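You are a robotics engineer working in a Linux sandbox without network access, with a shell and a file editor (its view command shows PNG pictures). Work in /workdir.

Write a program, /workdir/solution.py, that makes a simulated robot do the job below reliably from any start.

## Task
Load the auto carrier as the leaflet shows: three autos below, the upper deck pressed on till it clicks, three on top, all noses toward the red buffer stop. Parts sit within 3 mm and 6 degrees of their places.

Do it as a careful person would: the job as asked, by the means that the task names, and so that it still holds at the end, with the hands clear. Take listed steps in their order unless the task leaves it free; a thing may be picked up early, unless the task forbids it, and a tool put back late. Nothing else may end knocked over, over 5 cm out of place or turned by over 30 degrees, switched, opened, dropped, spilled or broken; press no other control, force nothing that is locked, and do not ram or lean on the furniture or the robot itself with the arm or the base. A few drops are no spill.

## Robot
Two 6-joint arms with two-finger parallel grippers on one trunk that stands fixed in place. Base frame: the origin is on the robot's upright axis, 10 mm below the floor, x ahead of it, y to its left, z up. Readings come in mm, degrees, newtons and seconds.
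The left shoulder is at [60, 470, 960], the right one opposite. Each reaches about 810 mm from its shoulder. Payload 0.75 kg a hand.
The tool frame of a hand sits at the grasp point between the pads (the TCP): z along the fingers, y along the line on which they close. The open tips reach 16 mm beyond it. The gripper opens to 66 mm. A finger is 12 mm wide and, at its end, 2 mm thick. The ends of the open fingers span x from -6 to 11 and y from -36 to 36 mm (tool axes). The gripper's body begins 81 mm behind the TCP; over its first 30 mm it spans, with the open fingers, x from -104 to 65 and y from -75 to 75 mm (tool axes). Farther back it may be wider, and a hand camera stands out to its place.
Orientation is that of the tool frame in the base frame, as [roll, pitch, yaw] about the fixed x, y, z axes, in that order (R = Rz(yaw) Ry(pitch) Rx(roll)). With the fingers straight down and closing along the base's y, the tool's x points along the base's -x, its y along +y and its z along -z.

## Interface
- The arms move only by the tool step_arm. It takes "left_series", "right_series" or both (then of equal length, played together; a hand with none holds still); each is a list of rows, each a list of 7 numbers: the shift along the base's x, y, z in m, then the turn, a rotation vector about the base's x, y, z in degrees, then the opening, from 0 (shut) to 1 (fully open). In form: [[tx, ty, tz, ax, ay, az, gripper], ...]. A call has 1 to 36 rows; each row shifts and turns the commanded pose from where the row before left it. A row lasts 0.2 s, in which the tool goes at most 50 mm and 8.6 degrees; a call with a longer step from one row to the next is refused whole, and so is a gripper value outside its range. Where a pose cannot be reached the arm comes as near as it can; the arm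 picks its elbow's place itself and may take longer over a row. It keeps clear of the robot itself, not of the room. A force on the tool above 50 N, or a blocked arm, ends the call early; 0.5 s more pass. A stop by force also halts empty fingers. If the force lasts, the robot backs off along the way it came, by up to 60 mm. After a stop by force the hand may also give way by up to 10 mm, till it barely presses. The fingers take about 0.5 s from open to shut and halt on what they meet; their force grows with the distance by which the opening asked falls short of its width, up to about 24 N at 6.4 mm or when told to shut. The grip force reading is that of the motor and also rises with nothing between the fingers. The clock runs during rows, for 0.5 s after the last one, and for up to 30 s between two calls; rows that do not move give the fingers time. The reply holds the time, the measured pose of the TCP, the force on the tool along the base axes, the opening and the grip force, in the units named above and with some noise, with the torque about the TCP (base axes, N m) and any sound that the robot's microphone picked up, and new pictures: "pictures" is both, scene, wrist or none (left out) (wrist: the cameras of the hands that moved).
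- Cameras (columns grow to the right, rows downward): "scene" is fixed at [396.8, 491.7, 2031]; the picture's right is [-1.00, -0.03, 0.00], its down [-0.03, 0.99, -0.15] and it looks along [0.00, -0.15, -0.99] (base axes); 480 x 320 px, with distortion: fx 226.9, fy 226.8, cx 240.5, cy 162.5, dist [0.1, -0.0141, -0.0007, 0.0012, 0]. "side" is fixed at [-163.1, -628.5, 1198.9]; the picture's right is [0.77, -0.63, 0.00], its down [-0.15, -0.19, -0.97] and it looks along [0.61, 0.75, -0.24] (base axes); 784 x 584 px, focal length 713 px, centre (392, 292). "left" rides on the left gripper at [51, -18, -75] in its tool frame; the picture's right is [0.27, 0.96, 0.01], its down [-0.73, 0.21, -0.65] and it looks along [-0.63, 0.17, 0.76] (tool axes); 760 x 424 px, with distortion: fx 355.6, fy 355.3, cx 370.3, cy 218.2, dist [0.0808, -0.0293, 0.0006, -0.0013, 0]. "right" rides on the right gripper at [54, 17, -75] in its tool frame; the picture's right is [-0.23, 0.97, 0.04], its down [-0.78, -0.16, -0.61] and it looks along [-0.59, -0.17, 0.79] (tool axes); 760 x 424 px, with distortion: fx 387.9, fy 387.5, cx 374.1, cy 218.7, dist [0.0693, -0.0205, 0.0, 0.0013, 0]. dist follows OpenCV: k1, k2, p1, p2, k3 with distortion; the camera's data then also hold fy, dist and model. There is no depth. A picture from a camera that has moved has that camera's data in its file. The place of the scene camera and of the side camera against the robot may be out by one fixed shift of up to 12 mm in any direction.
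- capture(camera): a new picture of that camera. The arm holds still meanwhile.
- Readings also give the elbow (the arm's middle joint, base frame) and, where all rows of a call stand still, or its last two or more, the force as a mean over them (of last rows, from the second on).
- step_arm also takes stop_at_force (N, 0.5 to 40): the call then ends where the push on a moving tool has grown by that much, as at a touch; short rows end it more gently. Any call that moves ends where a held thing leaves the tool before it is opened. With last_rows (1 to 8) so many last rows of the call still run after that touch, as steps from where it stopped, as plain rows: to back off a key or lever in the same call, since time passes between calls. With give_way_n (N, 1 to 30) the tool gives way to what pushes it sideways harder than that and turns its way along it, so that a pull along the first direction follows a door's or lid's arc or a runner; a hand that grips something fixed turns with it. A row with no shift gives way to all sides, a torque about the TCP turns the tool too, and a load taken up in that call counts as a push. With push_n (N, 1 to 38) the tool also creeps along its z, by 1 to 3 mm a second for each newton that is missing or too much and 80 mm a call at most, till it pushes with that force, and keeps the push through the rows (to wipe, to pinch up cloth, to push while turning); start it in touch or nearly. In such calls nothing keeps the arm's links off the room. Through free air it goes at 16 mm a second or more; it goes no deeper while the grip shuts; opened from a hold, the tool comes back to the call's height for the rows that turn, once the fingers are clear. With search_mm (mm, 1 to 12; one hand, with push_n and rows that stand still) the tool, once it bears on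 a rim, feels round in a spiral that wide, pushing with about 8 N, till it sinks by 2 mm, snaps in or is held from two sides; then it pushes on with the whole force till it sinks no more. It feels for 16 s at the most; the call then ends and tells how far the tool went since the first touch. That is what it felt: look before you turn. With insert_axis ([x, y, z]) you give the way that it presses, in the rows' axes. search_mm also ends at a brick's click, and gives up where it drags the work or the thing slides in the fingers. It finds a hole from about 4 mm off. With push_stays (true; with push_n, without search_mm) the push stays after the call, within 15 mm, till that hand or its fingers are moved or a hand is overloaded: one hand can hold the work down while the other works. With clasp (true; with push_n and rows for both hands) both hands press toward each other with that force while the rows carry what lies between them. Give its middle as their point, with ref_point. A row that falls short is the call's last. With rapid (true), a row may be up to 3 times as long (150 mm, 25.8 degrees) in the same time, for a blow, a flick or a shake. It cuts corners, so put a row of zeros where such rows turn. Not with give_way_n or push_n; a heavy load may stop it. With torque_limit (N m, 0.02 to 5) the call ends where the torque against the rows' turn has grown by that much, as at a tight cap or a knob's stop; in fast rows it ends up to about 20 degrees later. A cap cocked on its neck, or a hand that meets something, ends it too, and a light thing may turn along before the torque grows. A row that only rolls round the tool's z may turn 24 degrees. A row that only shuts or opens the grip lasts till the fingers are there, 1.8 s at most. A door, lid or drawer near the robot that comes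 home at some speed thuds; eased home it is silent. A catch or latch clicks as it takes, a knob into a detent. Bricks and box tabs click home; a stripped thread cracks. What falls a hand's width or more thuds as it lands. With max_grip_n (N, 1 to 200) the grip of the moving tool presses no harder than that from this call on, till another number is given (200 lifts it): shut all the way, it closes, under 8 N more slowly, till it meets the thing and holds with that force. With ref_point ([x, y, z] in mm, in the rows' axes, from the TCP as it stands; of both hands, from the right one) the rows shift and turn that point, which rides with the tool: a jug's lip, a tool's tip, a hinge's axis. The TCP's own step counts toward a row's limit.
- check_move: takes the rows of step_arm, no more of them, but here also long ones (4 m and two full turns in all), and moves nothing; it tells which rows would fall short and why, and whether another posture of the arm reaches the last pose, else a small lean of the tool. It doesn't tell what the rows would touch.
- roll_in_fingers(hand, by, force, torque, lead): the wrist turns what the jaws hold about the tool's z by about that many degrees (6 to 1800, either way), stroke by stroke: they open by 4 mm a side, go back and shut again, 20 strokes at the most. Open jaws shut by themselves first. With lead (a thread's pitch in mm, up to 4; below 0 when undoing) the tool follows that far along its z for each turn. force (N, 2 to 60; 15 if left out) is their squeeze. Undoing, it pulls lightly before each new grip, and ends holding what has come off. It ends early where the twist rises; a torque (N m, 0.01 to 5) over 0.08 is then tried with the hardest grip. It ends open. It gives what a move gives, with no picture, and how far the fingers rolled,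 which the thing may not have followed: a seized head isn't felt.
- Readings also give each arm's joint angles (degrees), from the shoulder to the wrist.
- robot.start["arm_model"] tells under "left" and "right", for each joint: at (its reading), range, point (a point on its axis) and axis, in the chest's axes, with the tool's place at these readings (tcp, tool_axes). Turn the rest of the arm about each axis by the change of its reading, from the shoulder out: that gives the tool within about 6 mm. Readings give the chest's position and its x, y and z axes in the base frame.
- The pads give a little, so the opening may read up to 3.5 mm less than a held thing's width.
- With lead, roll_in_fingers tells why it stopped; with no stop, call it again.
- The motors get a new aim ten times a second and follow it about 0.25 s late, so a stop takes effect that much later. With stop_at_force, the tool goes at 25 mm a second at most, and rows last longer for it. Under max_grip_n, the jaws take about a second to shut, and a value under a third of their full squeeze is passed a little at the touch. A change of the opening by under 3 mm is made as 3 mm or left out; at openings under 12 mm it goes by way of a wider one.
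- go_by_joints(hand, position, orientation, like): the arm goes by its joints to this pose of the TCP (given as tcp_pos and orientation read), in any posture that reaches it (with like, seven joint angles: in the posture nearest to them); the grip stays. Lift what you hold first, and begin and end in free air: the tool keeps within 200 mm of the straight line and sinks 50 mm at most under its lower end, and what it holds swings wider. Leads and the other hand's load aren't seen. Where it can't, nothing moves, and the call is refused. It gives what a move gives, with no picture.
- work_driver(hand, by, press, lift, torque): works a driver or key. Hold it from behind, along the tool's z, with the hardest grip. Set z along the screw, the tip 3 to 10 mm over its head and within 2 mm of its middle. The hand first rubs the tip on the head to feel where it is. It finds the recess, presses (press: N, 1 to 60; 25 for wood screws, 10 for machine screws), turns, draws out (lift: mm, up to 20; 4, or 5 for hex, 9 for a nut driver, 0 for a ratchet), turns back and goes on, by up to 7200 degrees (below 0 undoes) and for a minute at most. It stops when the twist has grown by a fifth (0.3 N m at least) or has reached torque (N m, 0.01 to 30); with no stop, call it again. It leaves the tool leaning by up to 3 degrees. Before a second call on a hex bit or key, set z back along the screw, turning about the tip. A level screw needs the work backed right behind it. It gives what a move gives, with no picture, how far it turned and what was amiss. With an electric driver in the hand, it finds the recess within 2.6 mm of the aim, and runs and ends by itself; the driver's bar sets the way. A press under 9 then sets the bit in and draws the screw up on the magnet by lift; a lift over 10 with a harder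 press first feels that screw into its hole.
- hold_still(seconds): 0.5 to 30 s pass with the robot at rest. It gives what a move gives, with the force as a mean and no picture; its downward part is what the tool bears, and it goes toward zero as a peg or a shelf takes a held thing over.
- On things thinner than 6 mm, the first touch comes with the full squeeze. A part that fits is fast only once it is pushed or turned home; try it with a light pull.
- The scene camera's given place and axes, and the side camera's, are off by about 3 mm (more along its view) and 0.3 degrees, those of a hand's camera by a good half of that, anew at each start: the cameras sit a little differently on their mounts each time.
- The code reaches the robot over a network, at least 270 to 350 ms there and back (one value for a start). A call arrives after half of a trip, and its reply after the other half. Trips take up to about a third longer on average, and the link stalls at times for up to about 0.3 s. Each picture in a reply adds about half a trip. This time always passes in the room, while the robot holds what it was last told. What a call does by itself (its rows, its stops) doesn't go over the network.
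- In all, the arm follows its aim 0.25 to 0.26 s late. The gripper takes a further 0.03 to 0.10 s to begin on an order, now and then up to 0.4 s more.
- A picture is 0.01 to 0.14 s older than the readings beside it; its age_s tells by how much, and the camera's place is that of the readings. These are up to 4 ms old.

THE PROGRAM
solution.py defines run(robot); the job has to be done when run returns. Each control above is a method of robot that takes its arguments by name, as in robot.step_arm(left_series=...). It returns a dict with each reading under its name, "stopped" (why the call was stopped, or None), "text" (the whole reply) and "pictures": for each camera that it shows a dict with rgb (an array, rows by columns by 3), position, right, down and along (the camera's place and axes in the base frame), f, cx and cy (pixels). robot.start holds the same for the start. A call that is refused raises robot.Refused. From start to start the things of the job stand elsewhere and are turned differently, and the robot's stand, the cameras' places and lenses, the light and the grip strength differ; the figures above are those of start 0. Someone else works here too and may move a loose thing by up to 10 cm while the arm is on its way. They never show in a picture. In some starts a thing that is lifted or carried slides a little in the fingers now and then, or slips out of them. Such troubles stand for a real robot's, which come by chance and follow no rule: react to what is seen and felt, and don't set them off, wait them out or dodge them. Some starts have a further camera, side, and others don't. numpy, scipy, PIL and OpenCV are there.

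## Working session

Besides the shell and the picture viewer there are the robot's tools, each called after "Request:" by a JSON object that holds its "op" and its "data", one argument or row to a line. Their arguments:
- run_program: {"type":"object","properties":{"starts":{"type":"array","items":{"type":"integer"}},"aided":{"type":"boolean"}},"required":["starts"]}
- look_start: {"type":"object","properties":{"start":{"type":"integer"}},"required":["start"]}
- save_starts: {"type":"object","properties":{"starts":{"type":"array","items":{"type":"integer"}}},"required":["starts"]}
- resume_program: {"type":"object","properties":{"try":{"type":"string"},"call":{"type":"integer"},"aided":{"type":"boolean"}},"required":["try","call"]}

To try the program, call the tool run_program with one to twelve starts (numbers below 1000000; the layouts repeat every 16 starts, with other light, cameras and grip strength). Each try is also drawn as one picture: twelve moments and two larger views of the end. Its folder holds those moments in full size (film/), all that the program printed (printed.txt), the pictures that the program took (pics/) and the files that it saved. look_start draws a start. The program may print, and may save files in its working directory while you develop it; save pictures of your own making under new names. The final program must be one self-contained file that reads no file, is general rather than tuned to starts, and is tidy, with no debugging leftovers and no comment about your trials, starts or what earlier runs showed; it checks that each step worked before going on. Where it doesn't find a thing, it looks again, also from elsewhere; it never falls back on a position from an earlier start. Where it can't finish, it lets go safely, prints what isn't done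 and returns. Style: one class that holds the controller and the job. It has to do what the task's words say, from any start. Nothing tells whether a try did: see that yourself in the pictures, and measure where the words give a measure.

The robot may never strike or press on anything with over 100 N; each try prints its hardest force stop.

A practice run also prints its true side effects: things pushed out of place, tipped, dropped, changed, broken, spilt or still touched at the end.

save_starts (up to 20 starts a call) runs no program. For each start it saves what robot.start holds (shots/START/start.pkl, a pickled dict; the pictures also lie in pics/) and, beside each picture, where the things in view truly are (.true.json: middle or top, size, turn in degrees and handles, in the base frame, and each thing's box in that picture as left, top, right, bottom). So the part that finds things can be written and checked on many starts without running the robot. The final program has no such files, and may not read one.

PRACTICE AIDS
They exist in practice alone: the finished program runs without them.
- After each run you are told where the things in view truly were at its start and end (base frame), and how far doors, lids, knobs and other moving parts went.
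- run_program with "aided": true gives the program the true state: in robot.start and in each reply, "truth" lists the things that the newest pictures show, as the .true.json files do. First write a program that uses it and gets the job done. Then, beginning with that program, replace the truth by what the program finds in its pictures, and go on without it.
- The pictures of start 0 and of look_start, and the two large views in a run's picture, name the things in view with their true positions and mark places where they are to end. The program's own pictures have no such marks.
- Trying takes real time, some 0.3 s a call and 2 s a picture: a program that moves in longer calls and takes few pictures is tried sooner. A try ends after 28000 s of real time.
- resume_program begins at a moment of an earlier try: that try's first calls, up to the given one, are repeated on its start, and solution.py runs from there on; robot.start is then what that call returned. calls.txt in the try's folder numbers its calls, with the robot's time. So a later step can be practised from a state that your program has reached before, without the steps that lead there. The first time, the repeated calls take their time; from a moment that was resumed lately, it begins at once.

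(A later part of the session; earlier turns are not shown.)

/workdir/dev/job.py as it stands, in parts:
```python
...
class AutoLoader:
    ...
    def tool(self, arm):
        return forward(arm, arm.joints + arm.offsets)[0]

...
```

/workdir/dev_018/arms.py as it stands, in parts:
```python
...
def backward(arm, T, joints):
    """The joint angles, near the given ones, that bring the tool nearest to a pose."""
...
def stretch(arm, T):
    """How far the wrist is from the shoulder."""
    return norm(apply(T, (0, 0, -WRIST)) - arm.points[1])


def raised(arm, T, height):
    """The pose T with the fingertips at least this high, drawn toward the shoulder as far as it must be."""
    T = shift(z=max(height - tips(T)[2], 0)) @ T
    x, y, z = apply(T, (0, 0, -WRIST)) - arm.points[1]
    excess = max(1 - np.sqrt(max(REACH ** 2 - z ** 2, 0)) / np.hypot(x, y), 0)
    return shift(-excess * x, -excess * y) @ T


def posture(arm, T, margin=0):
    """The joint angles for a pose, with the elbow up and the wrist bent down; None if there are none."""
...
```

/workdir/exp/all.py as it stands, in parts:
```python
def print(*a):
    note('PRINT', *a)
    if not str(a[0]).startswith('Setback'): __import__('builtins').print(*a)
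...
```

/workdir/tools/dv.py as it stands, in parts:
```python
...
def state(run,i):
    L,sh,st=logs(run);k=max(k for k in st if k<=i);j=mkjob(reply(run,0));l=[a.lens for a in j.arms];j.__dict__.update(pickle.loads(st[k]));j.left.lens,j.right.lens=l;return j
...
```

```bash
cd /workdir; cat dev/arms.py; tail -40 runs/018_start40/notes.txt | cut -c1-200
```

```text
from leaflet import *
# ---- BEGIN
# ------------------------------------------------------------------ arms

JOINTS = [0, 1, 3, 4, 5, 6]
OPEN = 66.0
TIP = np.array([3.0, 0.0, 16.1])
WRIST = 200.0
REACH = 588.0
FINGER = [[(8.0, 0.0, 16.1), (-2.0, 0.0, 16.1), (8.0, 1.8, 16.1), (-2.0, 1.8, 16.1)],
          [(14.9, 2.4, -8.9), (-10.6, 2.4, -8.9), (13.0, 12.9, -8.9), (-8.8, 12.9, -8.9)],
          [(24, 5, -42), (-22, 5, -42), (19, 36, -46), (-19, 36, -46)],
          [(15, 1, -100), (-15, 1, -100), (19, 44, -100), (-19, 44, -100)]]
GRIPPER = [across((25, 60, -81), (-25, 60, -81), (40, 70, -130), (-40, 70, -130), (45, 45, -240), (-45, 45, -240)),
           across((66, 42, -61), (70, 42, -90), (25, 42, -70), (45, 42, -130)),
           across((-106, 24, -102), (-60, 24, -93), (-106, 24, -140), (-30, 24, -140))]


def fingers(opening):
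    """Both fingers in the tool's frame, piece by piece from the tips on."""
    return Record(solids=[np.array([(x, side * (opening / 2 + y), z) for x, y, z in near + far])
                          for near, far in zip(FINGER, FINGER[1:]) for side in (1, -1)])


@cache
def bulk(name, size):
    """The room that a part of this scale takes up, or a hand with this opening."""
    if name == "hand":
        blocks = GRIPPER + fingers(size).solids
    elif name == "carrier":
        blocks = size * np.array([slab(0, 0, 150, 35, -33, -19), slab(0, 0, 135, 18.3, -19, 3.8)])
    else:
        x, y, z = size * np.abs(BODIES[name].spots).max(0)
        blocks = [slab(0, 0, x, y, 0, z)]
    return shape([("tyre", block) for block in blocks])


def distance(one, A, other, B):
    """About how far apart two bodies are at these poses; below zero where they overlap."""
    def outside(points, body):
        return np.maximum.reduceat(points @ body.planes[:, :3].T + body.planes[:, 3], body.first, axis=1).min()

    T = inv(B) @ A
    return min(outside(apply(T, one.spots[::3]), other), outside(apply(inv(T), other.spots[::3]), one))


def tips(T):
    return apply(T, TIP)


def hand_pose(place, yaw=0.0, lean=0.0):
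    """The tool's pose with its fingertips here. Leaning turns the camera toward straight down."""
    return pose(place, (0, 0, yaw)) @ turn(y=180 + lean) @ shift(*-TIP)


def read_pose(reply, hand):
    T = shift(*reply[hand + "_tcp_pos"])
    T[:3, :3] = Rotation.from_euler("xyz", reply[hand + "_orientation"], degrees=True).as_matrix()
    return T


def frame(place, directions):
    """The pose with this place and, nearly, these three axes."""
    return pose(place, Rotation.from_matrix(np.transpose(directions)).as_rotvec(degrees=True))


def camera_pose(picture):
    return frame(picture["position"], [picture["right"], picture["down"], picture["along"]])


def new_arm(hand, start):
    """An arm's geometry and state.

    offsets and mount_errors tell how the true joints and the true camera differ from their
    readings. play holds what lies between a command and the readings that it leads to: a fixed
    shift, a fixed turn, each joint's sag and each joint's dead band.
    """
    model = start["arm_model"][hand]
    chest = frame(start["chest position"], start["chest axes"])
    points = apply(chest, model["point"])[JOINTS]
    directions = np.array(model["axis"])[JOINTS] @ chest[:3, :3].T
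    directions /= norm(directions)[:, None]
    screws = np.zeros((6, 4, 4))
    screws[:, :3, :3] = np.cross(np.eye(3), directions[:, None])
    screws[:, :3, 3] = np.cross(points, directions)
    home = np.array(model["at"])[JOINTS]
    tool = read_pose(start, hand)
    mount = inv(tool) @ camera_pose(start["pictures"][hand])
    return Record(hand=hand, points=points, directions=directions, screws=screws, home=home,
                  limits=np.array(model["range"])[JOINTS], tool=chest @ frame(model["tcp"], model["tool_axes"]),
                  mount=mount, true_mount=mount, mount_errors=[], offsets=np.zeros(6), joints=home, command=tool,
                  play=np.array([0, 0, 8, 0, 0, 0, 0, 1.1, 0.2, 0, 0.2, 0, 0.3, 0.7, 0.4, 0.15, 0.06, 0.38]),
                  play_doubt=np.diag(np.square([2, 2, 5, 1, 1, 1, 0.1, 0.15, 0.7, 0.2, 0.3, 0.2,
                                                0.06, 0.14, 0.08, 0.03, 0.01, 0.08])),
                  opening=OPEN, width=start[hand + "_gripper_width"], held=None, hold=None, job=None,
                  parked=False, lens=develop(start["pictures"][hand]))


def forward(arm, joints):
    """The tool's pose at these joint angles, and its shift and turn for a degree of each joint."""
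    angles = np.radians(joints - arm.home)[:, None, None]
    chain = np.eye(4) + np.sin(angles) * arm.screws + (1 - np.cos(angles)) * arm.screws @ arm.screws
    for i in range(1, 6):
        chain[i] = chain[i - 1] @ chain[i]
    T = chain[5] @ arm.tool
    directions = np.einsum("nij,nj->ni", chain[:, :3, :3], arm.directions)
    points = np.einsum("nij,nj->ni", chain[:, :3, :3], arm.points) + chain[:, :3, 3]
    return T, np.hstack([np.radians(np.cross(directions, T[:3, 3] - points)), directions]).T


def backward(arm, T, joints):
    """The joint angles, near the given ones, that bring the tool nearest to a pose."""
    for _ in range(25):
        now, J = forward(arm, joints)
        step = np.linalg.solve(J.T @ J + 1e-3 * np.eye(6), J.T @ gap(now, T))
        size = np.abs(step).max()
        joints = joints + step * 20 / max(size, 20)
        if size < 0.02:
            break
    return joints


def stretch(arm, T):
    """How far the wrist is from the shoulder."""
    return norm(apply(T, (0, 0, -WRIST)) - arm.points[1])


def raised(arm, T, height):
    """The pose T with the fingertips at least this high, drawn toward the shoulder as far as it must be."""
    T = shift(z=max(height - tips(T)[2], 0)) @ T
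    x, y, z = apply(T, (0, 0, -WRIST)) - arm.points[1]
    excess = max(1 - np.sqrt(max(REACH ** 2 - z ** 2, 0)) / np.hypot(x, y), 0)
    return shift(-excess * x, -excess * y) @ T


def posture(arm, T, margin=0):
    """The joint angles for a pose, with the elbow up and the wrist bent down; None if there are none."""
    if not 250 < stretch(arm, T) < REACH + 10 - 3 * margin:
        return None
    x, y, _ = apply(T, (0, 0, -WRIST)) - arm.points[1]
    swing = np.degrees(np.arctan2(y, x)) * arm.directions[0, 2]
    joints = backward(arm, T, np.array([swing, 25, 75, 0, 80, (swing + heading(T)) % 360 - 180]))
    joints = (joints + 180) % 360 - 180
    inside = np.all((joints > arm.limits[:, 0] + 2 + margin) & (joints < arm.limits[:, 1] - 2 - margin))
    bent = joints[4] > 10 + 3 * margin and abs(joints[3]) < 90 - 3 * margin
    if inside and bent and norm(gap(forward(arm, joints)[0], T)) < 0.1:
        return joints
    return None


def between(arm, first, last, pace):
    """Joint angles along the tool's straight way from one posture to another, without the first."""
    a, b = forward(arm, first)[0][:3, 3], forward(arm, last)[0][:3, 3]
    count = 1 + int(max(norm(b - a) / pace, np.abs(last - first).max() / 7))
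    way = []
    for part in np.arange(1, count) / count:
        joints = first + part * (last - first)
        T = forward(arm, joints)[0]
        T[:3, 3] = a + part * (b - a)
        way.append(backward(arm, T, joints) if stretch(arm, T) < REACH + 10 else joints)
    return way + [last]


def loading(arm, joints):
    """How much of its usual sag and dead band each joint has: the shoulder's grow as the arm reaches out."""
    wrist = apply(forward(arm, joints)[0], (0, 0, -WRIST)) - arm.points[1]
    return np.array([1, 0.2 + norm(wrist[:2]) / 500, 1, 1, 1, 1])


def command_for(arm, joints, sense):
    """The command after which the joints rest at these readings, if each comes from this side."""
    T = forward(arm, joints + loading(arm, joints) * (sense * arm.play[12:] - arm.play[6:12]))[0]
    return shift(*-arm.play[:3]) @ T @ turn(*-arm.play[3:6])


def learn_play(arm, went, travel):
    """A Kalman step on an arm's play, from where the last command has left the joints."""
    T, J = forward(arm, arm.joints)
    back, load = inv(J), loading(arm, arm.joints)
    band = load * arm.play[12:]
    lag = back @ gap(command_for(arm, arm.joints, 0), arm.command)
    strain, moving = np.clip(lag / band, -1, 1), np.minimum(3 * np.abs(went), 1)
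    sense = moving * np.sign(went) + 0.9 * (1 - moving) * strain
    stuck = 1 - np.maximum(moving, 0.8 * strain ** 2)
    surprise = sense * band - lag
    H = np.hstack([back[:, :3], back[:, 3:] @ T[:3, :3], np.diag(load), -np.diag(sense * load)])
    noise = np.diag(np.square([0.11, 0.3, 0.14, 0.14, 0.27, 0.1]) + 1.3 * stuck * band ** 2)
    noise += back * np.repeat([2.5, 0.2], 3) @ back.T
    drift = np.square([0.02, 0.075, 0.04, 0.075, 0.055, 0.05]) * min(travel / 30 + 0.02, 2)
    P = arm.play_doubt + np.diag(np.r_[np.repeat([0.45, 0.001], 3), drift, np.zeros(6)])
    if surprise @ np.linalg.solve(H @ P @ H.T + noise, surprise) > 20:
        P[:6, :6] += np.diag(np.square([10, 10, 10, 2, 2, 2]))
    gain = P @ H.T @ inv(H @ P @ H.T + noise)
    arm.play = arm.play + gain @ surprise
    arm.play[12:] = np.maximum(arm.play[12:], 0.03)
    arm.play_doubt = P - gain @ H @ P


def doubt_play(arm):
    """Trust what has been learnt of an arm's play less, since something has pushed on the hand."""
    arm.play_doubt[:6, :6] += np.diag(np.square([8, 8, 10, 1, 1, 1]))


def learn_mount(arm, view):
    """Find how the camera truly sits on its hand, from where a picture shows the open fingertips."""
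    ends = shape([("tyre", corners) for corners in fingers(arm.width).solids[:2]])
    found = fit(view, ends, inv(arm.mount), (2, 2, 2.5, 0.15, 0.15, 0.15), view.clear, (26, 14, 6, 3, 3))
    arm.mount_errors.append(twist(inv(found.pose @ arm.mount)))
    error = np.median(arm.mount_errors, 0)
    arm.true_mount = arm.mount @ pose(error[:3], error[3:])


def true_camera(arm, joints):
    """The hand camera's true pose at these joint readings, with the tool's pose and Jacobian."""
    tool, J = forward(arm, joints + arm.offsets)
    return tool @ arm.true_mount, tool, J
203 pick left blue 4.97 side 0 roll (-8, 2) [-0.   -0.57  8.14] lean 34.61 36
203 SETBACK the left hand has no free way
203 PRINT Setback: the left hand has no free way.
203 pick left blue 4.97 side 0 roll (-8, 2) [-0.   -0.57  8.14] lean 34.61 36
203 SETBACK the left hand has no free way
203 PRINT Setback: the left hand has no free way.
203 pick left blue 4.97 side 0 roll (-8, 2) [-0.   -0.57  8.14] lean 34.61 36
203 SETBACK the left hand has no free way
203 PRINT Setback: the left hand has no free way.
203 pick left blue 4.97 side 0 roll (-8, 2) [-0.   -0.57  8.14] lean 34.61 36
203 SETBACK the left hand has no free way
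203 PRINT Setback: the left hand has no free way.
203 pick left blue 4.97 side 0 roll (-8, 2) [-0.   -0.57  8.14] lean 34.61 36
203 SETBACK the left hand has no free way
203 PRINT Setback: the left hand has no free way.
203 pick left blue 4.97 side 0 roll (-8, 2) [-0.   -0.57  8.14] lean 34.61 36
203 SETBACK the left hand has no free way
203 PRINT Setback: the left hand has no free way.
203 pick left blue 4.97 side 0 roll (-8, 2) [-0.   -0.57  8.14] lean 34.61 36
203 SETBACK the left hand has no free way
203 PRINT Setback: the left hand has no free way.
203 pick left blue 4.97 side 0 roll (-8, 2) [-0.   -0.57  8.14] lean 34.61 36
203 SETBACK the left hand has no free way
203 PRINT Setback: the left hand has no free way.
203 Traceback (most recent call last):
  File "solution.py", line 1716, in work
    self.load_level(order[3:], "deck", DECK_FLOOR)
    ~~~~~~~~~~~~~~~^^^^^^^^^^^^^^^^^^^^^^^^^^^^^^^
  File "solution.py", line 1686, in load_level
    self.load(name, base, scaled(shift(bay, 0, floor), self.scale))
    ~~~~~~~~~^^^^^^^^^^^^^^^^^^^^^^^^^^^^^^^^^^^^^^^^^^^^^^^^^^^^^^
  File "solution.py", line 1679, in load
    self.persist(step, 14, f"the {title(name)} could not be put in its place")
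    ~~~~~~~~~~~~^^^^^^^^^^^^^^^^^^^^^^^^^^^^^^^^^^^^^^^^^^^^^^^^^^^^^^^^^^^^^^
  File "solution.py", line 1670, in persist
    raise TimeoutError(failure)
TimeoutError: the blue van could not be put in its place

203 PRINT Stopped, as the blue van could not be put in its place. Not done: the autos on top.
204 drive left 25 [ 292.82  298.97 1116.1 ] err [-1.54 -2.28  0.38  0.03  0.22 -0.35]
```

```bash
cd /workdir; cat tools/n.sh; awk '$1>=192 && $1<=203' runs/018_start40/notes.txt | head -40 | cut -c1-200; echo; awk '$1>=222 && $1<=236' runs/018_start37/notes.txt | cut -c1-200; echo; awk '$1>=156 && $1<=190' runs/018_start33/notes.txt | cut -c1-200
```

```text
#!/bin/bash
# n.sh run from to [grep -v pattern]
awk -v a=$2 -v b=$3 '$1>=a && $1<=b' /workdir/runs/$1/notes.txt | grep -Ev "${4:-^$}" | sed 's/  */ /g' | cut -c1-150
192 drive left 2 [391.56 150.09 888.88] err [ 0.55 -1.29  0.49  0.09 -0.08 -0.16]
193 push 8 [ 0.46 -1.02 -1.77 -0.18 -0.31 -0.18]
194 push 16 [ 0.65 -1.12 -1.85 -0.35 -0.54 -0.18]
195 text heard: snap
195 push 23 [ 0.24 -0.81 -3.13 -0.44 -0.65 -0.19]
196 drive left 5 [391.56 150.09 911.88] err [-0.69 -0.47  2.95 -0.01  0.   -0.04]
197 drive left 16 [392.89 169.19 993.23] err [-2.02 -1.4  -2.46 -0.04 -0.01  0.28]
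198   see deck 3 0.89 0.81 668 [-0.41 -0.32 -1.56 -0.28  1.14  0.03] 
198 pick left blue 4.01 side 0 roll (4, -2) [8.   0.28 6.54] lean 34.90 36
200 drive left 46 [ 344.07 -105.27  871.24] err [-1.75 -0.91  1.45  0.34 -0.04 -0.41]
201   see blue 2 0.69 0.77 178 [-0.39  2.85 -1.86  1.38 -4.5  -0.08] 
202 drive left 3 [ 343.27 -103.58  846.97] err [-1.18 -1.63 -1.34  0.25 -0.24 -0.03]
203   see blue 2 0.67 0.63 163 [ 0.51  0.73 -0.47  0.58 -3.76 -0.01] 
203 SETBACK the left arm does not reach [ 343. -103.  831.]
203 PRINT Setback: the left arm does not reach [ 343. -103.  831.].
203 pick left blue 4.97 side 0 roll (-8, 2) [-0.   -0.57  8.14] lean 34.61 36
203 SETBACK the left hand has no free way
203 PRINT Setback: the left hand has no free way.
203 pick left blue 4.97 side 0 roll (-8, 2) [-0.   -0.57  8.14] lean 34.61 36
203 SETBACK the left hand has no free way
203 PRINT Setback: the left hand has no free way.
203 pick left blue 4.97 side 0 roll (-8, 2) [-0.   -0.57  8.14] lean 34.61 36
203 SETBACK the left hand has no free way
203 PRINT Setback: the left hand has no free way.
203 pick left blue 4.97 side 0 roll (-8, 2) [-0.   -0.57  8.14] lean 34.61 36
203 SETBACK the left hand has no free way
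203 PRINT Setback: the left hand has no free way.
203 pick left blue 4.97 side 0 roll (-8, 2) [-0.   -0.57  8.14] lean 34.61 36
203 SETBACK the left hand has no free way
203 PRINT Setback: the left hand has no free way.
203 pick left blue 4.97 side 0 roll (-8, 2) [-0.   -0.57  8.14] lean 34.61 36
203 SETBACK the left hand has no free way
203 PRINT Setback: the left hand has no free way.
203 pick left blue 4.97 side 0 roll (-8, 2) [-0.   -0.57  8.14] lean 34.61 36
203 SETBACK the left hand has no free way
203 PRINT Setback: the left hand has no free way.
203 pick left blue 4.97 side 0 roll (-8, 2) [-0.   -0.57  8.14] lean 34.61 36
203 SETBACK the left hand has no free way
203 PRINT Setback: the left hand has no free way.
203 pick left blue 4.97 side 0 roll (-8, 2) [-0.   -0.57  8.14] lean 34.61 36

222 drive left 1 [520.9  185.71 884.49] err [-0.28 -0.07 -1.8   0.09 -0.02  0.03]
223 drive left 1 [520.9  185.71 884.49] err [-0.18  0.22 -1.3  -0.03 -0.06  0.17]
224   hold 19 0.60 0.53 94 [ 0.02 -0.05  0.04 -0.25 -0.06  0.02]
224   see deck 1 0.60 0.70 65 [-0.05 -0.25 -0.23 -0.49  0.34 -0.03] 
224   miss [-0.23  0.27  2.67 -0.23  0.05  2.7 ]
225 drive left 1 [521.1  186.04 879.93] err [-3.04  0.69 -1.35  0.11  0.04 -0.06]
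225   miss [ 2.9   1.16 -1.86  2.9   1.2  -1.91]
226 drive left 1 [521.1  186.04 884.43] err [-1.82  0.49 -0.97 -0.08  0.05  0.03]
227 drive left 1 [521.1  186.04 884.43] err [-0.51 -0.21 -0.18 -0.15  0.1  -0.02]
228   hold 19 0.58 0.53 88 [ 0.02  0.13 -0.03  0.68 -0.37 -0.3 ]
228   see deck 1 0.66 0.70 82 [-0.33 -0.18 -0.39 -0.54  0.28 -0.06] 
228   miss [-0.14  0.77  4.   -0.14  0.89  3.83]
229 drive left 2 [520.66 186.07 879.78] err [1.23 0.45 0.31 0.07 0.23 0.22]
229   miss [-0.68 -1.04 -0.16 -0.68 -1.17 -0.3 ]
231 SETBACK the left arm does not reach [521. 187. 912.]
231 PRINT Setback: the left arm does not reach [521. 187. 912.].
232 drive left 6 [525.33 201.77 947.19] err [-1.12  0.36 -1.47  0.1   0.23  0.07]
233   see blue 2 0.77 0.78 184 [-0.91 -1.62 -3.82 -1.62 -0.18  0.07] 
233   see deck 1 0.83 0.73 395 [-0.92 -1.21  0.16 -1.17  0.46 -0.16] 
233 seated? blue [-0.13  0.89 -1.38  1.59  0.6   0.26]
234 drive left 23 [ 292.82  298.97 1116.1 ] err [ 0.63 -0.51 -1.51  0.08  0.19  0.3 ]
235 drive right 12 [ 317.98  -39.62 1041.03] err [ 0.17  0.01  4.03  0.34 -0.38 -0.02]
236   see orange 1 0.70 0.63 101 [ 0.66  0.16 -0.52  2.02 -1.25  1.59] 
236   relay 0 [428.  78.] 30.00 2.70 2.08
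236   relay 30 [404.  54.] 30.00 3.66 0.99
236 pick right white 0.99 side 0 roll (0, 0) [0.   0.   4.45] lean 25.00 35

156 drive left 11 [561.68 388.22 949.  ] err [-1.64  1.47  0.38  0.38  0.19 -0.34]
157   see blue 2 0.62 0.70 124 [ 1.31  0.14 -0.53  1.48 -1.45 -3.38] 
157   see deck 1 0.82 0.79 318 [ 0.33 -0.02  0.29 -0.2  -0.23 -0.03] 
157 seated? blue [ 0.56  3.66  2.84  6.99  2.72 -1.92]
158 drive left 25 [553.08 384.08 942.74] err [ 0.96  2.26  0.22 -0.23 -0.28  0.03]
159   see blue 2 0.76 0.69 216 [ 0.86 -1.57 -0.65 -2.71 -3.21 -4.46] 
159   see deck 1 0.89 0.82 368 [-1.23 -0.28  0.1  -0.37  0.78 -0.1 ] 
159 seated? blue [ 0.23  3.38  2.39  9.47  1.   -4.84]
159 pick left blue 3.51 side 0 roll (-8, 2) [ 0.   -0.56  5.6 ] lean 9.90 33
160 drive left 35 [557.79 392.32 925.18] err [-2.84  2.85  3.01 -0.03  0.11  0.61]
161   see blue 16 0.59 0.69 138 [ -1.28  -5.46 -15.32  -4.57   8.29  -0.65] 
162 drive left 4 [559.49 388.56 887.56] err [-1.64  0.93  0.32 -0.08  0.02 -0.05]
163   see blue 15 0.50 0.51 118 [ 1.04  4.98 13.84  5.19 -7.66  0.12] 
163 SETBACK the blue van is not where it was
163 PRINT Setback: the blue van is not where it was.
163 seated? blue [ 2.03  3.63  0.92  8.67  1.42 -5.36]
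164 drive left 4 [550.93 392.35 946.48] err [ 0.95  1.85 -1.22  0.14  0.18 -0.2 ]
165   see blue 40 0.64 0.70 140 [ -0.38  -4.78 -11.86  -5.14   5.28  -0.43] 
165   see deck 1 0.80 0.74 388 [ 0.46 -0.13  0.46  0.35 -0.06  0.09] 
165 seated? blue [  2.55   3.69 -11.06   4.95  -5.07  -5.32]
166 drive left 19 [553.4  384.25 929.6 ] err [-1.74  0.56  1.56  0.12  0.02 -0.43]
167   see blue 40 0.65 0.80 138 [ 0.73  5.98 12.04  5.5  -4.71  1.63] 
167   see deck 1 0.86 0.80 266 [ 0.33  0.16  0.04 -0.56 -0.47 -0.01] 
167 seated? blue [ 0.15  4.02  1.08  8.01  1.62 -4.18]
168 drive left 18 [553.87 384.05 940.82] err [-0.39  1.8  -0.17 -0.06  0.06  0.1 ]
169   see blue 2 0.77 0.70 222 [ 0.22 -1.06  0.95 -1.04 -2.77 -2.1 ] 
169   see deck 1 0.91 0.81 372 [-0.97 -0.19  0.17 -0.23  0.8  -0.08] 
169 seated? blue [ 0.47  3.46  2.33 10.32  0.51 -5.41]
169 pick left blue 3.63 side 0 roll (-8, 2) [ 0.   -0.56  5.6 ] lean 9.90 33
170 drive left 35 [557.58 392.27 925.12] err [-3.44  0.89 -0.55  0.13 -0.15  0.55]
171   see blue 39 0.59 0.70 140 [ -1.2   -4.9  -14.08  -4.04   8.8   -0.22] 
172 drive left 4 [559.58 388.86 888.75] err [-2.21 -0.96 -0.82  0.19  0.13  0.04]
173   see blue 33 0.52 0.51 124 [ 0.92  4.61 12.1   5.16 -6.67  0.28] 
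173 SETBACK the blue van is not where it was
173 PRINT Setback: the blue van is not where it was.
173 seated? blue [ 1.9   3.8   0.4   7.97  1.02 -5.26]
174 drive left 4 [551.07 392.24 945.93] err [ 0.81 -0.2  -1.83  0.19 -0.   -0.02]
175   see blue 40 0.55 0.60 101 [ 1.4   0.73  3.02 -1.87 -5.77 -0.06] 
175   see deck 1 0.80 0.73 387 [ 0.42 -0.3   0.3   0.35 -0.01  0.12] 
175 seated? blue [ 1.73  4.03  0.41  9.39  0.46 -5.24]
176 drive left 15 [549.86 393.02 940.96] err [-1.64 -0.23  3.   -0.02 -0.07 -0.33]
177   see blue 2 0.72 0.77 145 [ 1.44  0.77 -0.25 -0.17 -2.8   1.18] 
177   see deck 1 0.75 0.80 361 [-0.33  0.29  0.88 -0.39  1.59 -0.15] 
177 seated? blue [ 1.39  4.39  0.47 10.44  0.21 -5.05]
178 drive left 23 [554.19 382.99 940.25] err [ 0.01  1.29 -0.86 -0.13 -0.21  0.01]
179   see blue 2 0.75 0.69 218 [-0.57  0.19  1.44  0.57 -1.01 -1.02] 
179   see deck 1 0.88 0.77 380 [-1.19 -0.12  0.09 -0.21  0.76 -0.06] 
179 seated? blue [ 0.98  3.98  0.98 10.91  0.41 -5.37]
179 pick left blue 6.90 side 0 roll (-8, 2) [ 0.   -0.56  6.43] lean 19.80 33
180 drive left 34 [557.   389.75 923.37] err [-2.21  1.66 -0.84 -0.06 -0.25  0.44]
181   see blue 38 0.58 0.72 142 [-0.21 -2.23 -7.78 -2.86  4.85 -0.52] 
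181   misfit blue 41.10
182 drive left 3 [558.46 388.58 893.31] err [-2.89  1.8  -1.87  0.06 -0.04 -0.14]
183   see blue 36 0.55 0.56 122 [ 0.36  2.39  8.37  2.41 -6.71  1.33] 
183 SETBACK the blue van is not where it was
183 PRINT Setback: the blue van is not where it was.
183 seated? blue [ 1.5   4.14  1.53 12.85  0.53 -4.61]
184 drive left 4 [549.5  382.81 940.63] err [-1.08 -0.62 -4.83  0.05  0.37 -0.24]
185   see blue 2 0.69 0.69 160 [ 0.3   0.35  2.6   0.63 -1.97 -0.61] 
185   see deck 1 0.78 0.79 382 [ 0.33 -0.28  0.2  -0.27 -0.28  0.06] 
185 seated? blue [ 1.03  4.26  2.23 13.45  1.08 -4.92]
187 drive left 38 [562.13 382.03 941.94] err [ 0.59 -1.75  0.26 -0.05 -0.07 -0.19]
188   see blue 2 0.71 0.65 205 [-0.03 -0.65 -0.63  0.29  0.97 -1.23] 
188   see deck 1 0.73 0.79 408 [-0.97 -0.29 -0.42  0.34  1.2  -0.29] 
188 seated? blue [ 0.67  3.41  2.1  13.19  0.44 -5.12]
189 drive left 20 [565.13 370.44 938.24] err [ 1.04 -1.65  4.26 -0.3  -0.22  0.09]
190   see blue 2 0.69 0.71 175 [-0.58 -0.16  0.97  0.53  1.36 -0.68] 
190   see deck 1 0.74 0.79 168 [-0.16 -0.25  1.29 -0.56  0.47  0.27] 
190 seated? blue [ 0.04  3.99  2.22 12.67  0.61 -5.37]
190 pick left blue 4.94 side 0 roll (-8, 2) [ 0.   -0.56  6.02] lean 14.85 33
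```

```bash
cd /workdir; cat dev/geom.py dev/models.py; cat tools/dv.py; ls runs/018_start40 tools exp
```

```text
from functools import cache
from itertools import permutations, product
from types import SimpleNamespace as Record

import cv2
import numpy as np
from scipy.spatial import ConvexHull
from scipy.spatial.transform import Rotation

# ---- BEGIN
# ----------------------------------------------------------------- poses

def pose(place=(0, 0, 0), turn=(0, 0, 0)):
    """The 4x4 pose with this place and this rotation vector (degrees)."""
    T = np.eye(4)
    T[:3, :3] = cv2.Rodrigues(np.radians(np.array(turn, float)))[0]
    T[:3, 3] = place
    return T


def shift(x=0.0, y=0.0, z=0.0):
    return pose(place=(x, y, z))


def turn(x=0.0, y=0.0, z=0.0):
    return pose(turn=(x, y, z))


def inv(T):
    return np.linalg.inv(T)


def apply(T, points):
    return np.asarray(points, float) @ T[:3, :3].T + T[:3, 3]


def twist(T):
    """A pose as six numbers: its place and its rotation vector."""
    return np.append(T[:3, 3], np.degrees(cv2.Rodrigues(T[:3, :3])[0]))


def gap(A, B):
    """The shift and the turn, both in base axes, that lead from pose A to pose B."""
    return np.append(B[:3, 3] - A[:3, 3], np.degrees(cv2.Rodrigues(B[:3, :3] @ A[:3, :3].T)[0]))


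def moved(T, step):
    """The pose T after a shift and a turn that are given in base axes."""
    return pose(T[:3, 3] + step[:3], step[3:]) @ scaled(T, 0)


def scaled(T, factor):
    """The same pose with its place in other units."""
    T = T.copy()
    T[:3, 3] *= factor
    return T


def slid(T, eye, height):
    """The pose T, shifted along the line of sight from an eye to this height."""
    ray = eye - T[:3, 3]
    return shift(*ray * (height - T[2, 3]) / ray[2]) @ T


def lever(reach):
    """The 6x6 matrix that carries a small shift and turn over to a point this far away."""
    x, y, z = np.radians(reach)
    A = np.eye(6)
    A[:3, 3:] = [[0, z, -y], [-z, 0, x], [y, -x, 0]]
    return A


def axes(T):
    """The 6x6 matrix that turns a shift and turn from a pose's own axes into the outer ones."""
    A = np.zeros((6, 6))
    A[:3, :3] = A[3:, 3:] = T[:3, :3]
    return A


def heading(T):
    return np.degrees(np.arctan2(T[1, 0], T[0, 0]))


def facing(T, like):
    """The pose T, turned end for end if that brings its heading nearer to another's."""
    return T if T[:3, 0] @ like[:3, 0] > 0 else T @ turn(z=180)


def tilt(T):
    return np.degrees(np.arccos(np.clip(T[2, 2], -1, 1)))


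def side_of(T):
    """The quarter turn by which a pose is most nearly rolled over about its length."""
    return 90 * round(np.degrees(np.arctan2(T[2, 1], T[2, 2])) / 90)


def around(place, radius):
    """A level grid of points around a place."""
    return place + radius / 2 * np.array([(x, y, 0) for x, y in product(range(-2, 3), repeat=2)])


def amended(record, **changes):
    return Record(**vars(record) | changes)


def norm(v):
    return np.linalg.norm(v, axis=-1)
from vision import *
# ---- BEGIN
# ------------------------------------------- the parts, at nominal size

AUTOS = {"red": "coupe", "white": "coupe", "teal": "wagon", "orange": "wagon",
         "yellow": "pickup", "blue": "van"}
BAYS = (-72, 0, 72)
DECK_FLOOR = 22.5


def title(name):
    return f"{name} {AUTOS[name]}" if name in AUTOS else name


def bay_solids(z):
    """The chocks and rails of three bays on a floor at this height."""
    solids = []
    for x in BAYS:
        for side in (1, -1):
            chock = [(19.4, 0), (21.4, 2.3), (23.9, 2.3), (23.9, 0)]
            rail = [(11.4, 0), (12.8, 3.8), (13.0, 0)]
            solids += [("chock", across(*[(x + side * a, 11.4, z + h) for a, h in chock])),
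                       ("chock", [(x + end * 21.6, side * y, z + h) for end in (1, -1) for y, h in rail])]
    return solids


def carrier_solids():
    """The carrier on its plinth: origin in the middle of its floor, x toward the buffer stop."""
    solids = [("plinth", slab(0, 0, 150, 34.8, -32.0, -19.1)), ("floor", slab(0, 0, 117.1, 17.0, -1, 0)),
              ("oxide", slab(0, 0, 118.1, 18.3, -2.7, -0.7)), ("buffer", slab(131.3, 0, 1.7, 14.0, -6.8, 1.4))]
    for side in (1, -1):
        strut = [(131.0, 2.6), (133.0, 2.6), (145.5, -13.2), (133.0, -13.2)]
        solids.append(("buffer", [(x, side * y, z) for y in (7.4, 10.1) for x, z in strut]))
        solids += [("oxide", slab(end * 108, side * 14.4, 3.4, 3.4, 0, 4.2)) for end in (1, -1)]
    return solids + bay_solids(0)


def deck_solids():
    """The upper deck: origin under its middle, level with its feet."""
    solids = [("floor", slab(0, 0, 113.9, 15.5, DECK_FLOOR - 1, DECK_FLOOR))]
    for side in (1, -1):
        solids.append(("sill", slab(0, side * 16.3, 113.9, 0.8, 16.9, 26.0)))
        solids += [("sill", slab(x, side * 14.4, 1.4, 1.4, 0.0, 20)) for x in (-108, -36, 36, 108)]
    return solids + bay_solids(DECK_FLOOR)


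def auto_solids(paint):
    """An auto: origin on the ground between its wheels, x toward its nose."""
    kind = AUTOS[paint]
    back, roof_back, roof_front, front = {
        "coupe": (-24.6, -9.6, 3.9, 9.0), "wagon": (-26.7, -24.6, 5.8, 11.0),
        "pickup": (-4.6, -4.1, 6.9, 11.0), "van": (-27.2, -25.8, 6.2, 11.0)}[kind]
    flank, belt, roof = 10.7, 9.7, 8.7
    low, waist, top = 3.1, 11.3, 16.1

    def section(x, height):
        return (x, flank, low), (x, flank, 8.0), (x, belt, height)

    def window(corners, inward):
        return "glass", [np.add(c, np.multiply(inward, k / 10)) for c in corners for k in (-1, 1)]

    nose = [(27.8, 8.2, 4.0), (27.8, 8.2, 10.6), *section(25.6, 10.8), *section(11, waist)]
    solids = [(paint, across((back, belt, waist), (roof_back, roof, top),
                             (roof_front, roof, top), (front, belt, waist))),
              window(across((front, belt - 1, waist), (roof_front, roof - 1, top)), (-1, 0, -1))]
    if kind != "van":
        solids.append(window(across((back, belt - 1, waist), (roof_back, roof - 1, top)), (1, 0, -1)))
    if kind == "wagon":
        solids.append(("white", slab(-9.4, 0, 15.2, 8.9, top - 1 / 4, top + 1 / 4)))
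    if kind == "pickup":
        solids += [(paint, across(*nose, *section(back, waist))), ("load bed", slab(-15.5, 0, 11, 9.2, 4, 7.4)),
                   (paint, slab(-27.1, 0, 0.7, 9.6, low, 11.0))]
        solids += [(paint, slab(-15.5, side * 9.9, 11, 0.7, low, 11.0)) for side in (1, -1)]
    else:
        solids.append((paint, across(*nose, *section(-26.8, waist), (-28.0, 9.0, low), (-28.0, 9.0, 10.0))))
    foot, head = (-2.0, -2.0) if kind == "van" else (back + 1.5, roof_back + 1.0)
    pane = [(foot, belt, waist), (head, roof, top), (roof_front - 1, roof, top), (front - 1, belt, waist)]
    rim = np.radians(np.arange(15, 360, 30))
    for side in (1, -1):
        solids.append(window([(x, side * y, z) for x, y, z in pane], (0, -side, 0)))
        for axle in (17, -17):
            for colour, radius, out in (("tyre", 4.1, 1), ("white", 2.8, 2)):
                solids.append((colour, [(axle + radius * np.cos(a), side * y, 4.3 + radius * np.sin(a))
                                        for a in rim for y in (7 + out, flank + out / 10)]))
    return solids


BODIES = {"carrier": shape(carrier_solids()), "deck": shape(deck_solids()),
          **{name: shape(auto_solids(name)) for name in AUTOS}}
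# dv.py RUN:call ... : pictures of a try with the fits drawn in -> view/a.png
import sys; sys.path.insert(0,'/workdir/tools')
from off import *
_c={}
def logs(run):
    if run not in _c: _c[run]=(pickle.load(open(f'runs/{run}/log.pkl','rb')),*pickle.load(open(f'runs/{run}/dbg.pkl','rb')))
    return _c[run]
def reply(run,i):
    r=logs(run)[0][i]
    return dict(r,pictures={k:dict(v,rgb=np.ascontiguousarray(cv2.imdecode(v['rgb'],1)[...,::-1])) for k,v in r['pictures'].items()})
def state(run,i):
    L,sh,st=logs(run);k=max(k for k in st if k<=i);j=mkjob(reply(run,0));l=[a.lens for a in j.arms];j.__dict__.update(pickle.loads(st[k]));j.left.lens,j.right.lens=l;return j
def view_of(j,run,i):
    L=logs(run)[0];j.take_readings(next(r for r in L[i::-1] if 'left_tcp_pos' in r));return feed(j,reply(run,i),list(L[i]['pictures'])[0])
def drawn(view,fits,k=1,crop=False,gain=1.4):
    im=cv2.resize(np.clip(view.rgb[...,::-1]*gain,0,255).astype(np.uint8),None,fx=k,fy=k,interpolation=cv2.INTER_CUBIC);A=[]
    for n,(name,T) in enumerate(fits):
        px=(project(view,apply(T,visible_edges(view,BODIES[name],T,view.clear).spots))+.5)*k-.5;A.append(px)
        for p in px: cv2.circle(im,(int(round(p[0])),int(round(p[1]))),1 if k>1.5 else 0,[(0,255,0),(255,0,255),(255,255,0),(0,0,255)][n%4],-1)
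    if crop and A and len(np.vstack(A)):
        A=np.vstack(A);a=np.maximum(A.min(0)-25,0).astype(int);b=(A.max(0)+25).astype(int);im=im[a[1]:b[1],a[0]:b[0]].copy()
    return im
def runname(a): return a if '_' in a else sorted(glob.glob(f'runs/*_start{a}'))[-1][5:]
if __name__=='__main__':
    ims=[];k=float(os.environ.get('K',1));os.system('rm -f view/a.png')
    for a in sys.argv[1:]:
        run,cs=a.split(':');run=runname(run)
        for c in map(int,cs.split(',')):
            v=develop(list(reply(run,c)['pictures'].values())[0]);ims.append(label(drawn(v,logs(run)[1][c][1],k,k>1),f'{run[9:]}:{c}'))
    mont(ims,int(os.environ.get('C',2)),'view/a.png')
exp:
all.py
deck1.py
deck2.py
low.py
survey.py

runs/018_start40:
calls.txt
dbg.pkl
film
film.png
log.pkl
notes.txt
pics
printed.txt
solution.py

tools:
ag.pkl
ag1.py
ag2.pkl
ag2.py
ag3.py
base.py
bias.py
build.py
col.pkl
col1.py
col2.py
dv.py
ed.py
fake.py
fing.py
fing2.py
gr.py
hist.py
jt.py
jt2.py
jt3.py
jt4.py
jt5.py
keep.py
kin.pkl
kin1.py
kin2.py
kin3.py
lag.py
lay.py
leaf1.py
leaf2.py
logs.py
mk1.py
mk2.py
mont.py
mounts.pkl
n.sh
o8.pkl
obs.pkl
off.py
ortho.py
p1.py
p2.py
pmodels.py
refit.py
rel.py
replay.py
resume.py
s1.py
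s2.py
s3.py
s4.py
s5.py
stand.py
stands.pkl
summ.py
sv.py
t1.py
tap.py
util.py
v1.py
val.json
```

```bash
cd /workdir; export OMP_NUM_THREADS=1 OPENBLAS_NUM_THREADS=1; cat tools/off.py; cat > tools/q1.py <<'E'
import sys; sys.path.insert(0,'/workdir/tools')
from dv import *
np.set_printoptions(precision=1,suppress=True)
for run,i in (('018_start40',203),('018_start37',231)):
    j=state(run,i);a=j.left
    T=j.tool(a);print(run,a.joints+a.offsets,stretch(a,T),a.limits.T)
    for h in (0,30,50,70,90,115,150):
        U=raised(a,T,j.table+h);print(h,stretch(a,U),posture(a,U),backward(a,U,a.joints))
E
python3 tools/q1.py; K=2.5 C=3 python3 tools/dv.py 018_start33:159,161,163,165,167,169
```

```text
# offline helpers: a job object fed from logs
import sys; sys.path.insert(0,'/workdir/tools')
from util import *
import job as J
from job import *
J.note=lambda *a:None;J.shot=lambda v:None;J.keep=lambda j:None
class Feed:
    def __init__(s,start): s.start=start
    def capture(s,camera): return s.r
def mkjob(start): return AutoLoader(Feed(start))
def feed(j,r,hand):
    j.robot.r=r
    if 'left_tcp_pos' in r: j.take_readings(r)
    return j.snap(getattr(j,hand))
def truth(L,first=True):
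    out={}
    for r in (L[::-1] if first else L):
        for t in r.get('truth') or []:
            out[short(t['name']) or t['name']]=t
    return out
018_start40 [ 62.8  44.7  69.4   7.7  31.4 172. ] 529.4274839788025 [[-175. -104.    2. -175. -105. -175.]
 [ 175.   70.  178.  175.  126.  175.]]
0 529.4274839788025 [ 62.8  44.7  69.4   7.7  31.4 172. ] [ 62.8  44.7  69.4   7.7  31.4 172. ]
30 529.4274839788025 [ 62.8  44.7  69.4   7.7  31.4 172. ] [ 62.8  44.7  69.4   7.7  31.4 172. ]
50 531.3358929043698 [ 62.8  43.2  68.7   7.2  33.6 172.5] [ 62.8  43.2  68.7   7.2  33.6 172.5]
70 534.2186652468769 None [ 62.8  41.6  67.5   6.7  36.3 173.1]
90 537.8302088092722 None [ 62.8  40.2  66.1   6.3  39.1 173.6]
115 543.3470553153977 None [ 62.8  38.8  63.8   5.9  42.9 174.2]
150 552.8802647380694 None [ 62.8  37.3  59.5   5.3  48.5 175. ]
018_start37 [ 31.1  24.3  98.9   2.6  22.3 172.8] 437.07038982946784 [[-175. -104.    2. -175. -105. -175.]
 [ 175.   70.  178.  175.  126.  175.]]
0 437.07038982946784 [ 31.1  24.3  98.9   2.6  22.3 172.8] [ 31.1  24.3  98.9   2.6  22.3 172.8]
30 437.07038982946784 [ 31.1  24.3  98.9   2.6  22.3 172.8] [ 31.1  24.3  98.9   2.6  22.3 172.8]
50 437.07038982946784 [ 31.1  24.3  98.9   2.6  22.3 172.8] [ 31.1  24.3  98.9   2.6  22.3 172.8]
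70 438.1067591980707 [ 31.1  23.8  98.6   2.5  23.2 172.9] [ 31.1  23.8  98.6   2.5  23.2 172.9]
90 442.64515223265454 None [ 31.1  21.9  97.4   2.2  26.3 173.2]
115 449.5066503624968 None [ 31.1  19.7  95.5   2.   30.4 173.5]
150 461.2226423487585 None [ 31.1  17.2  92.1   1.7  36.2 173.9]
```

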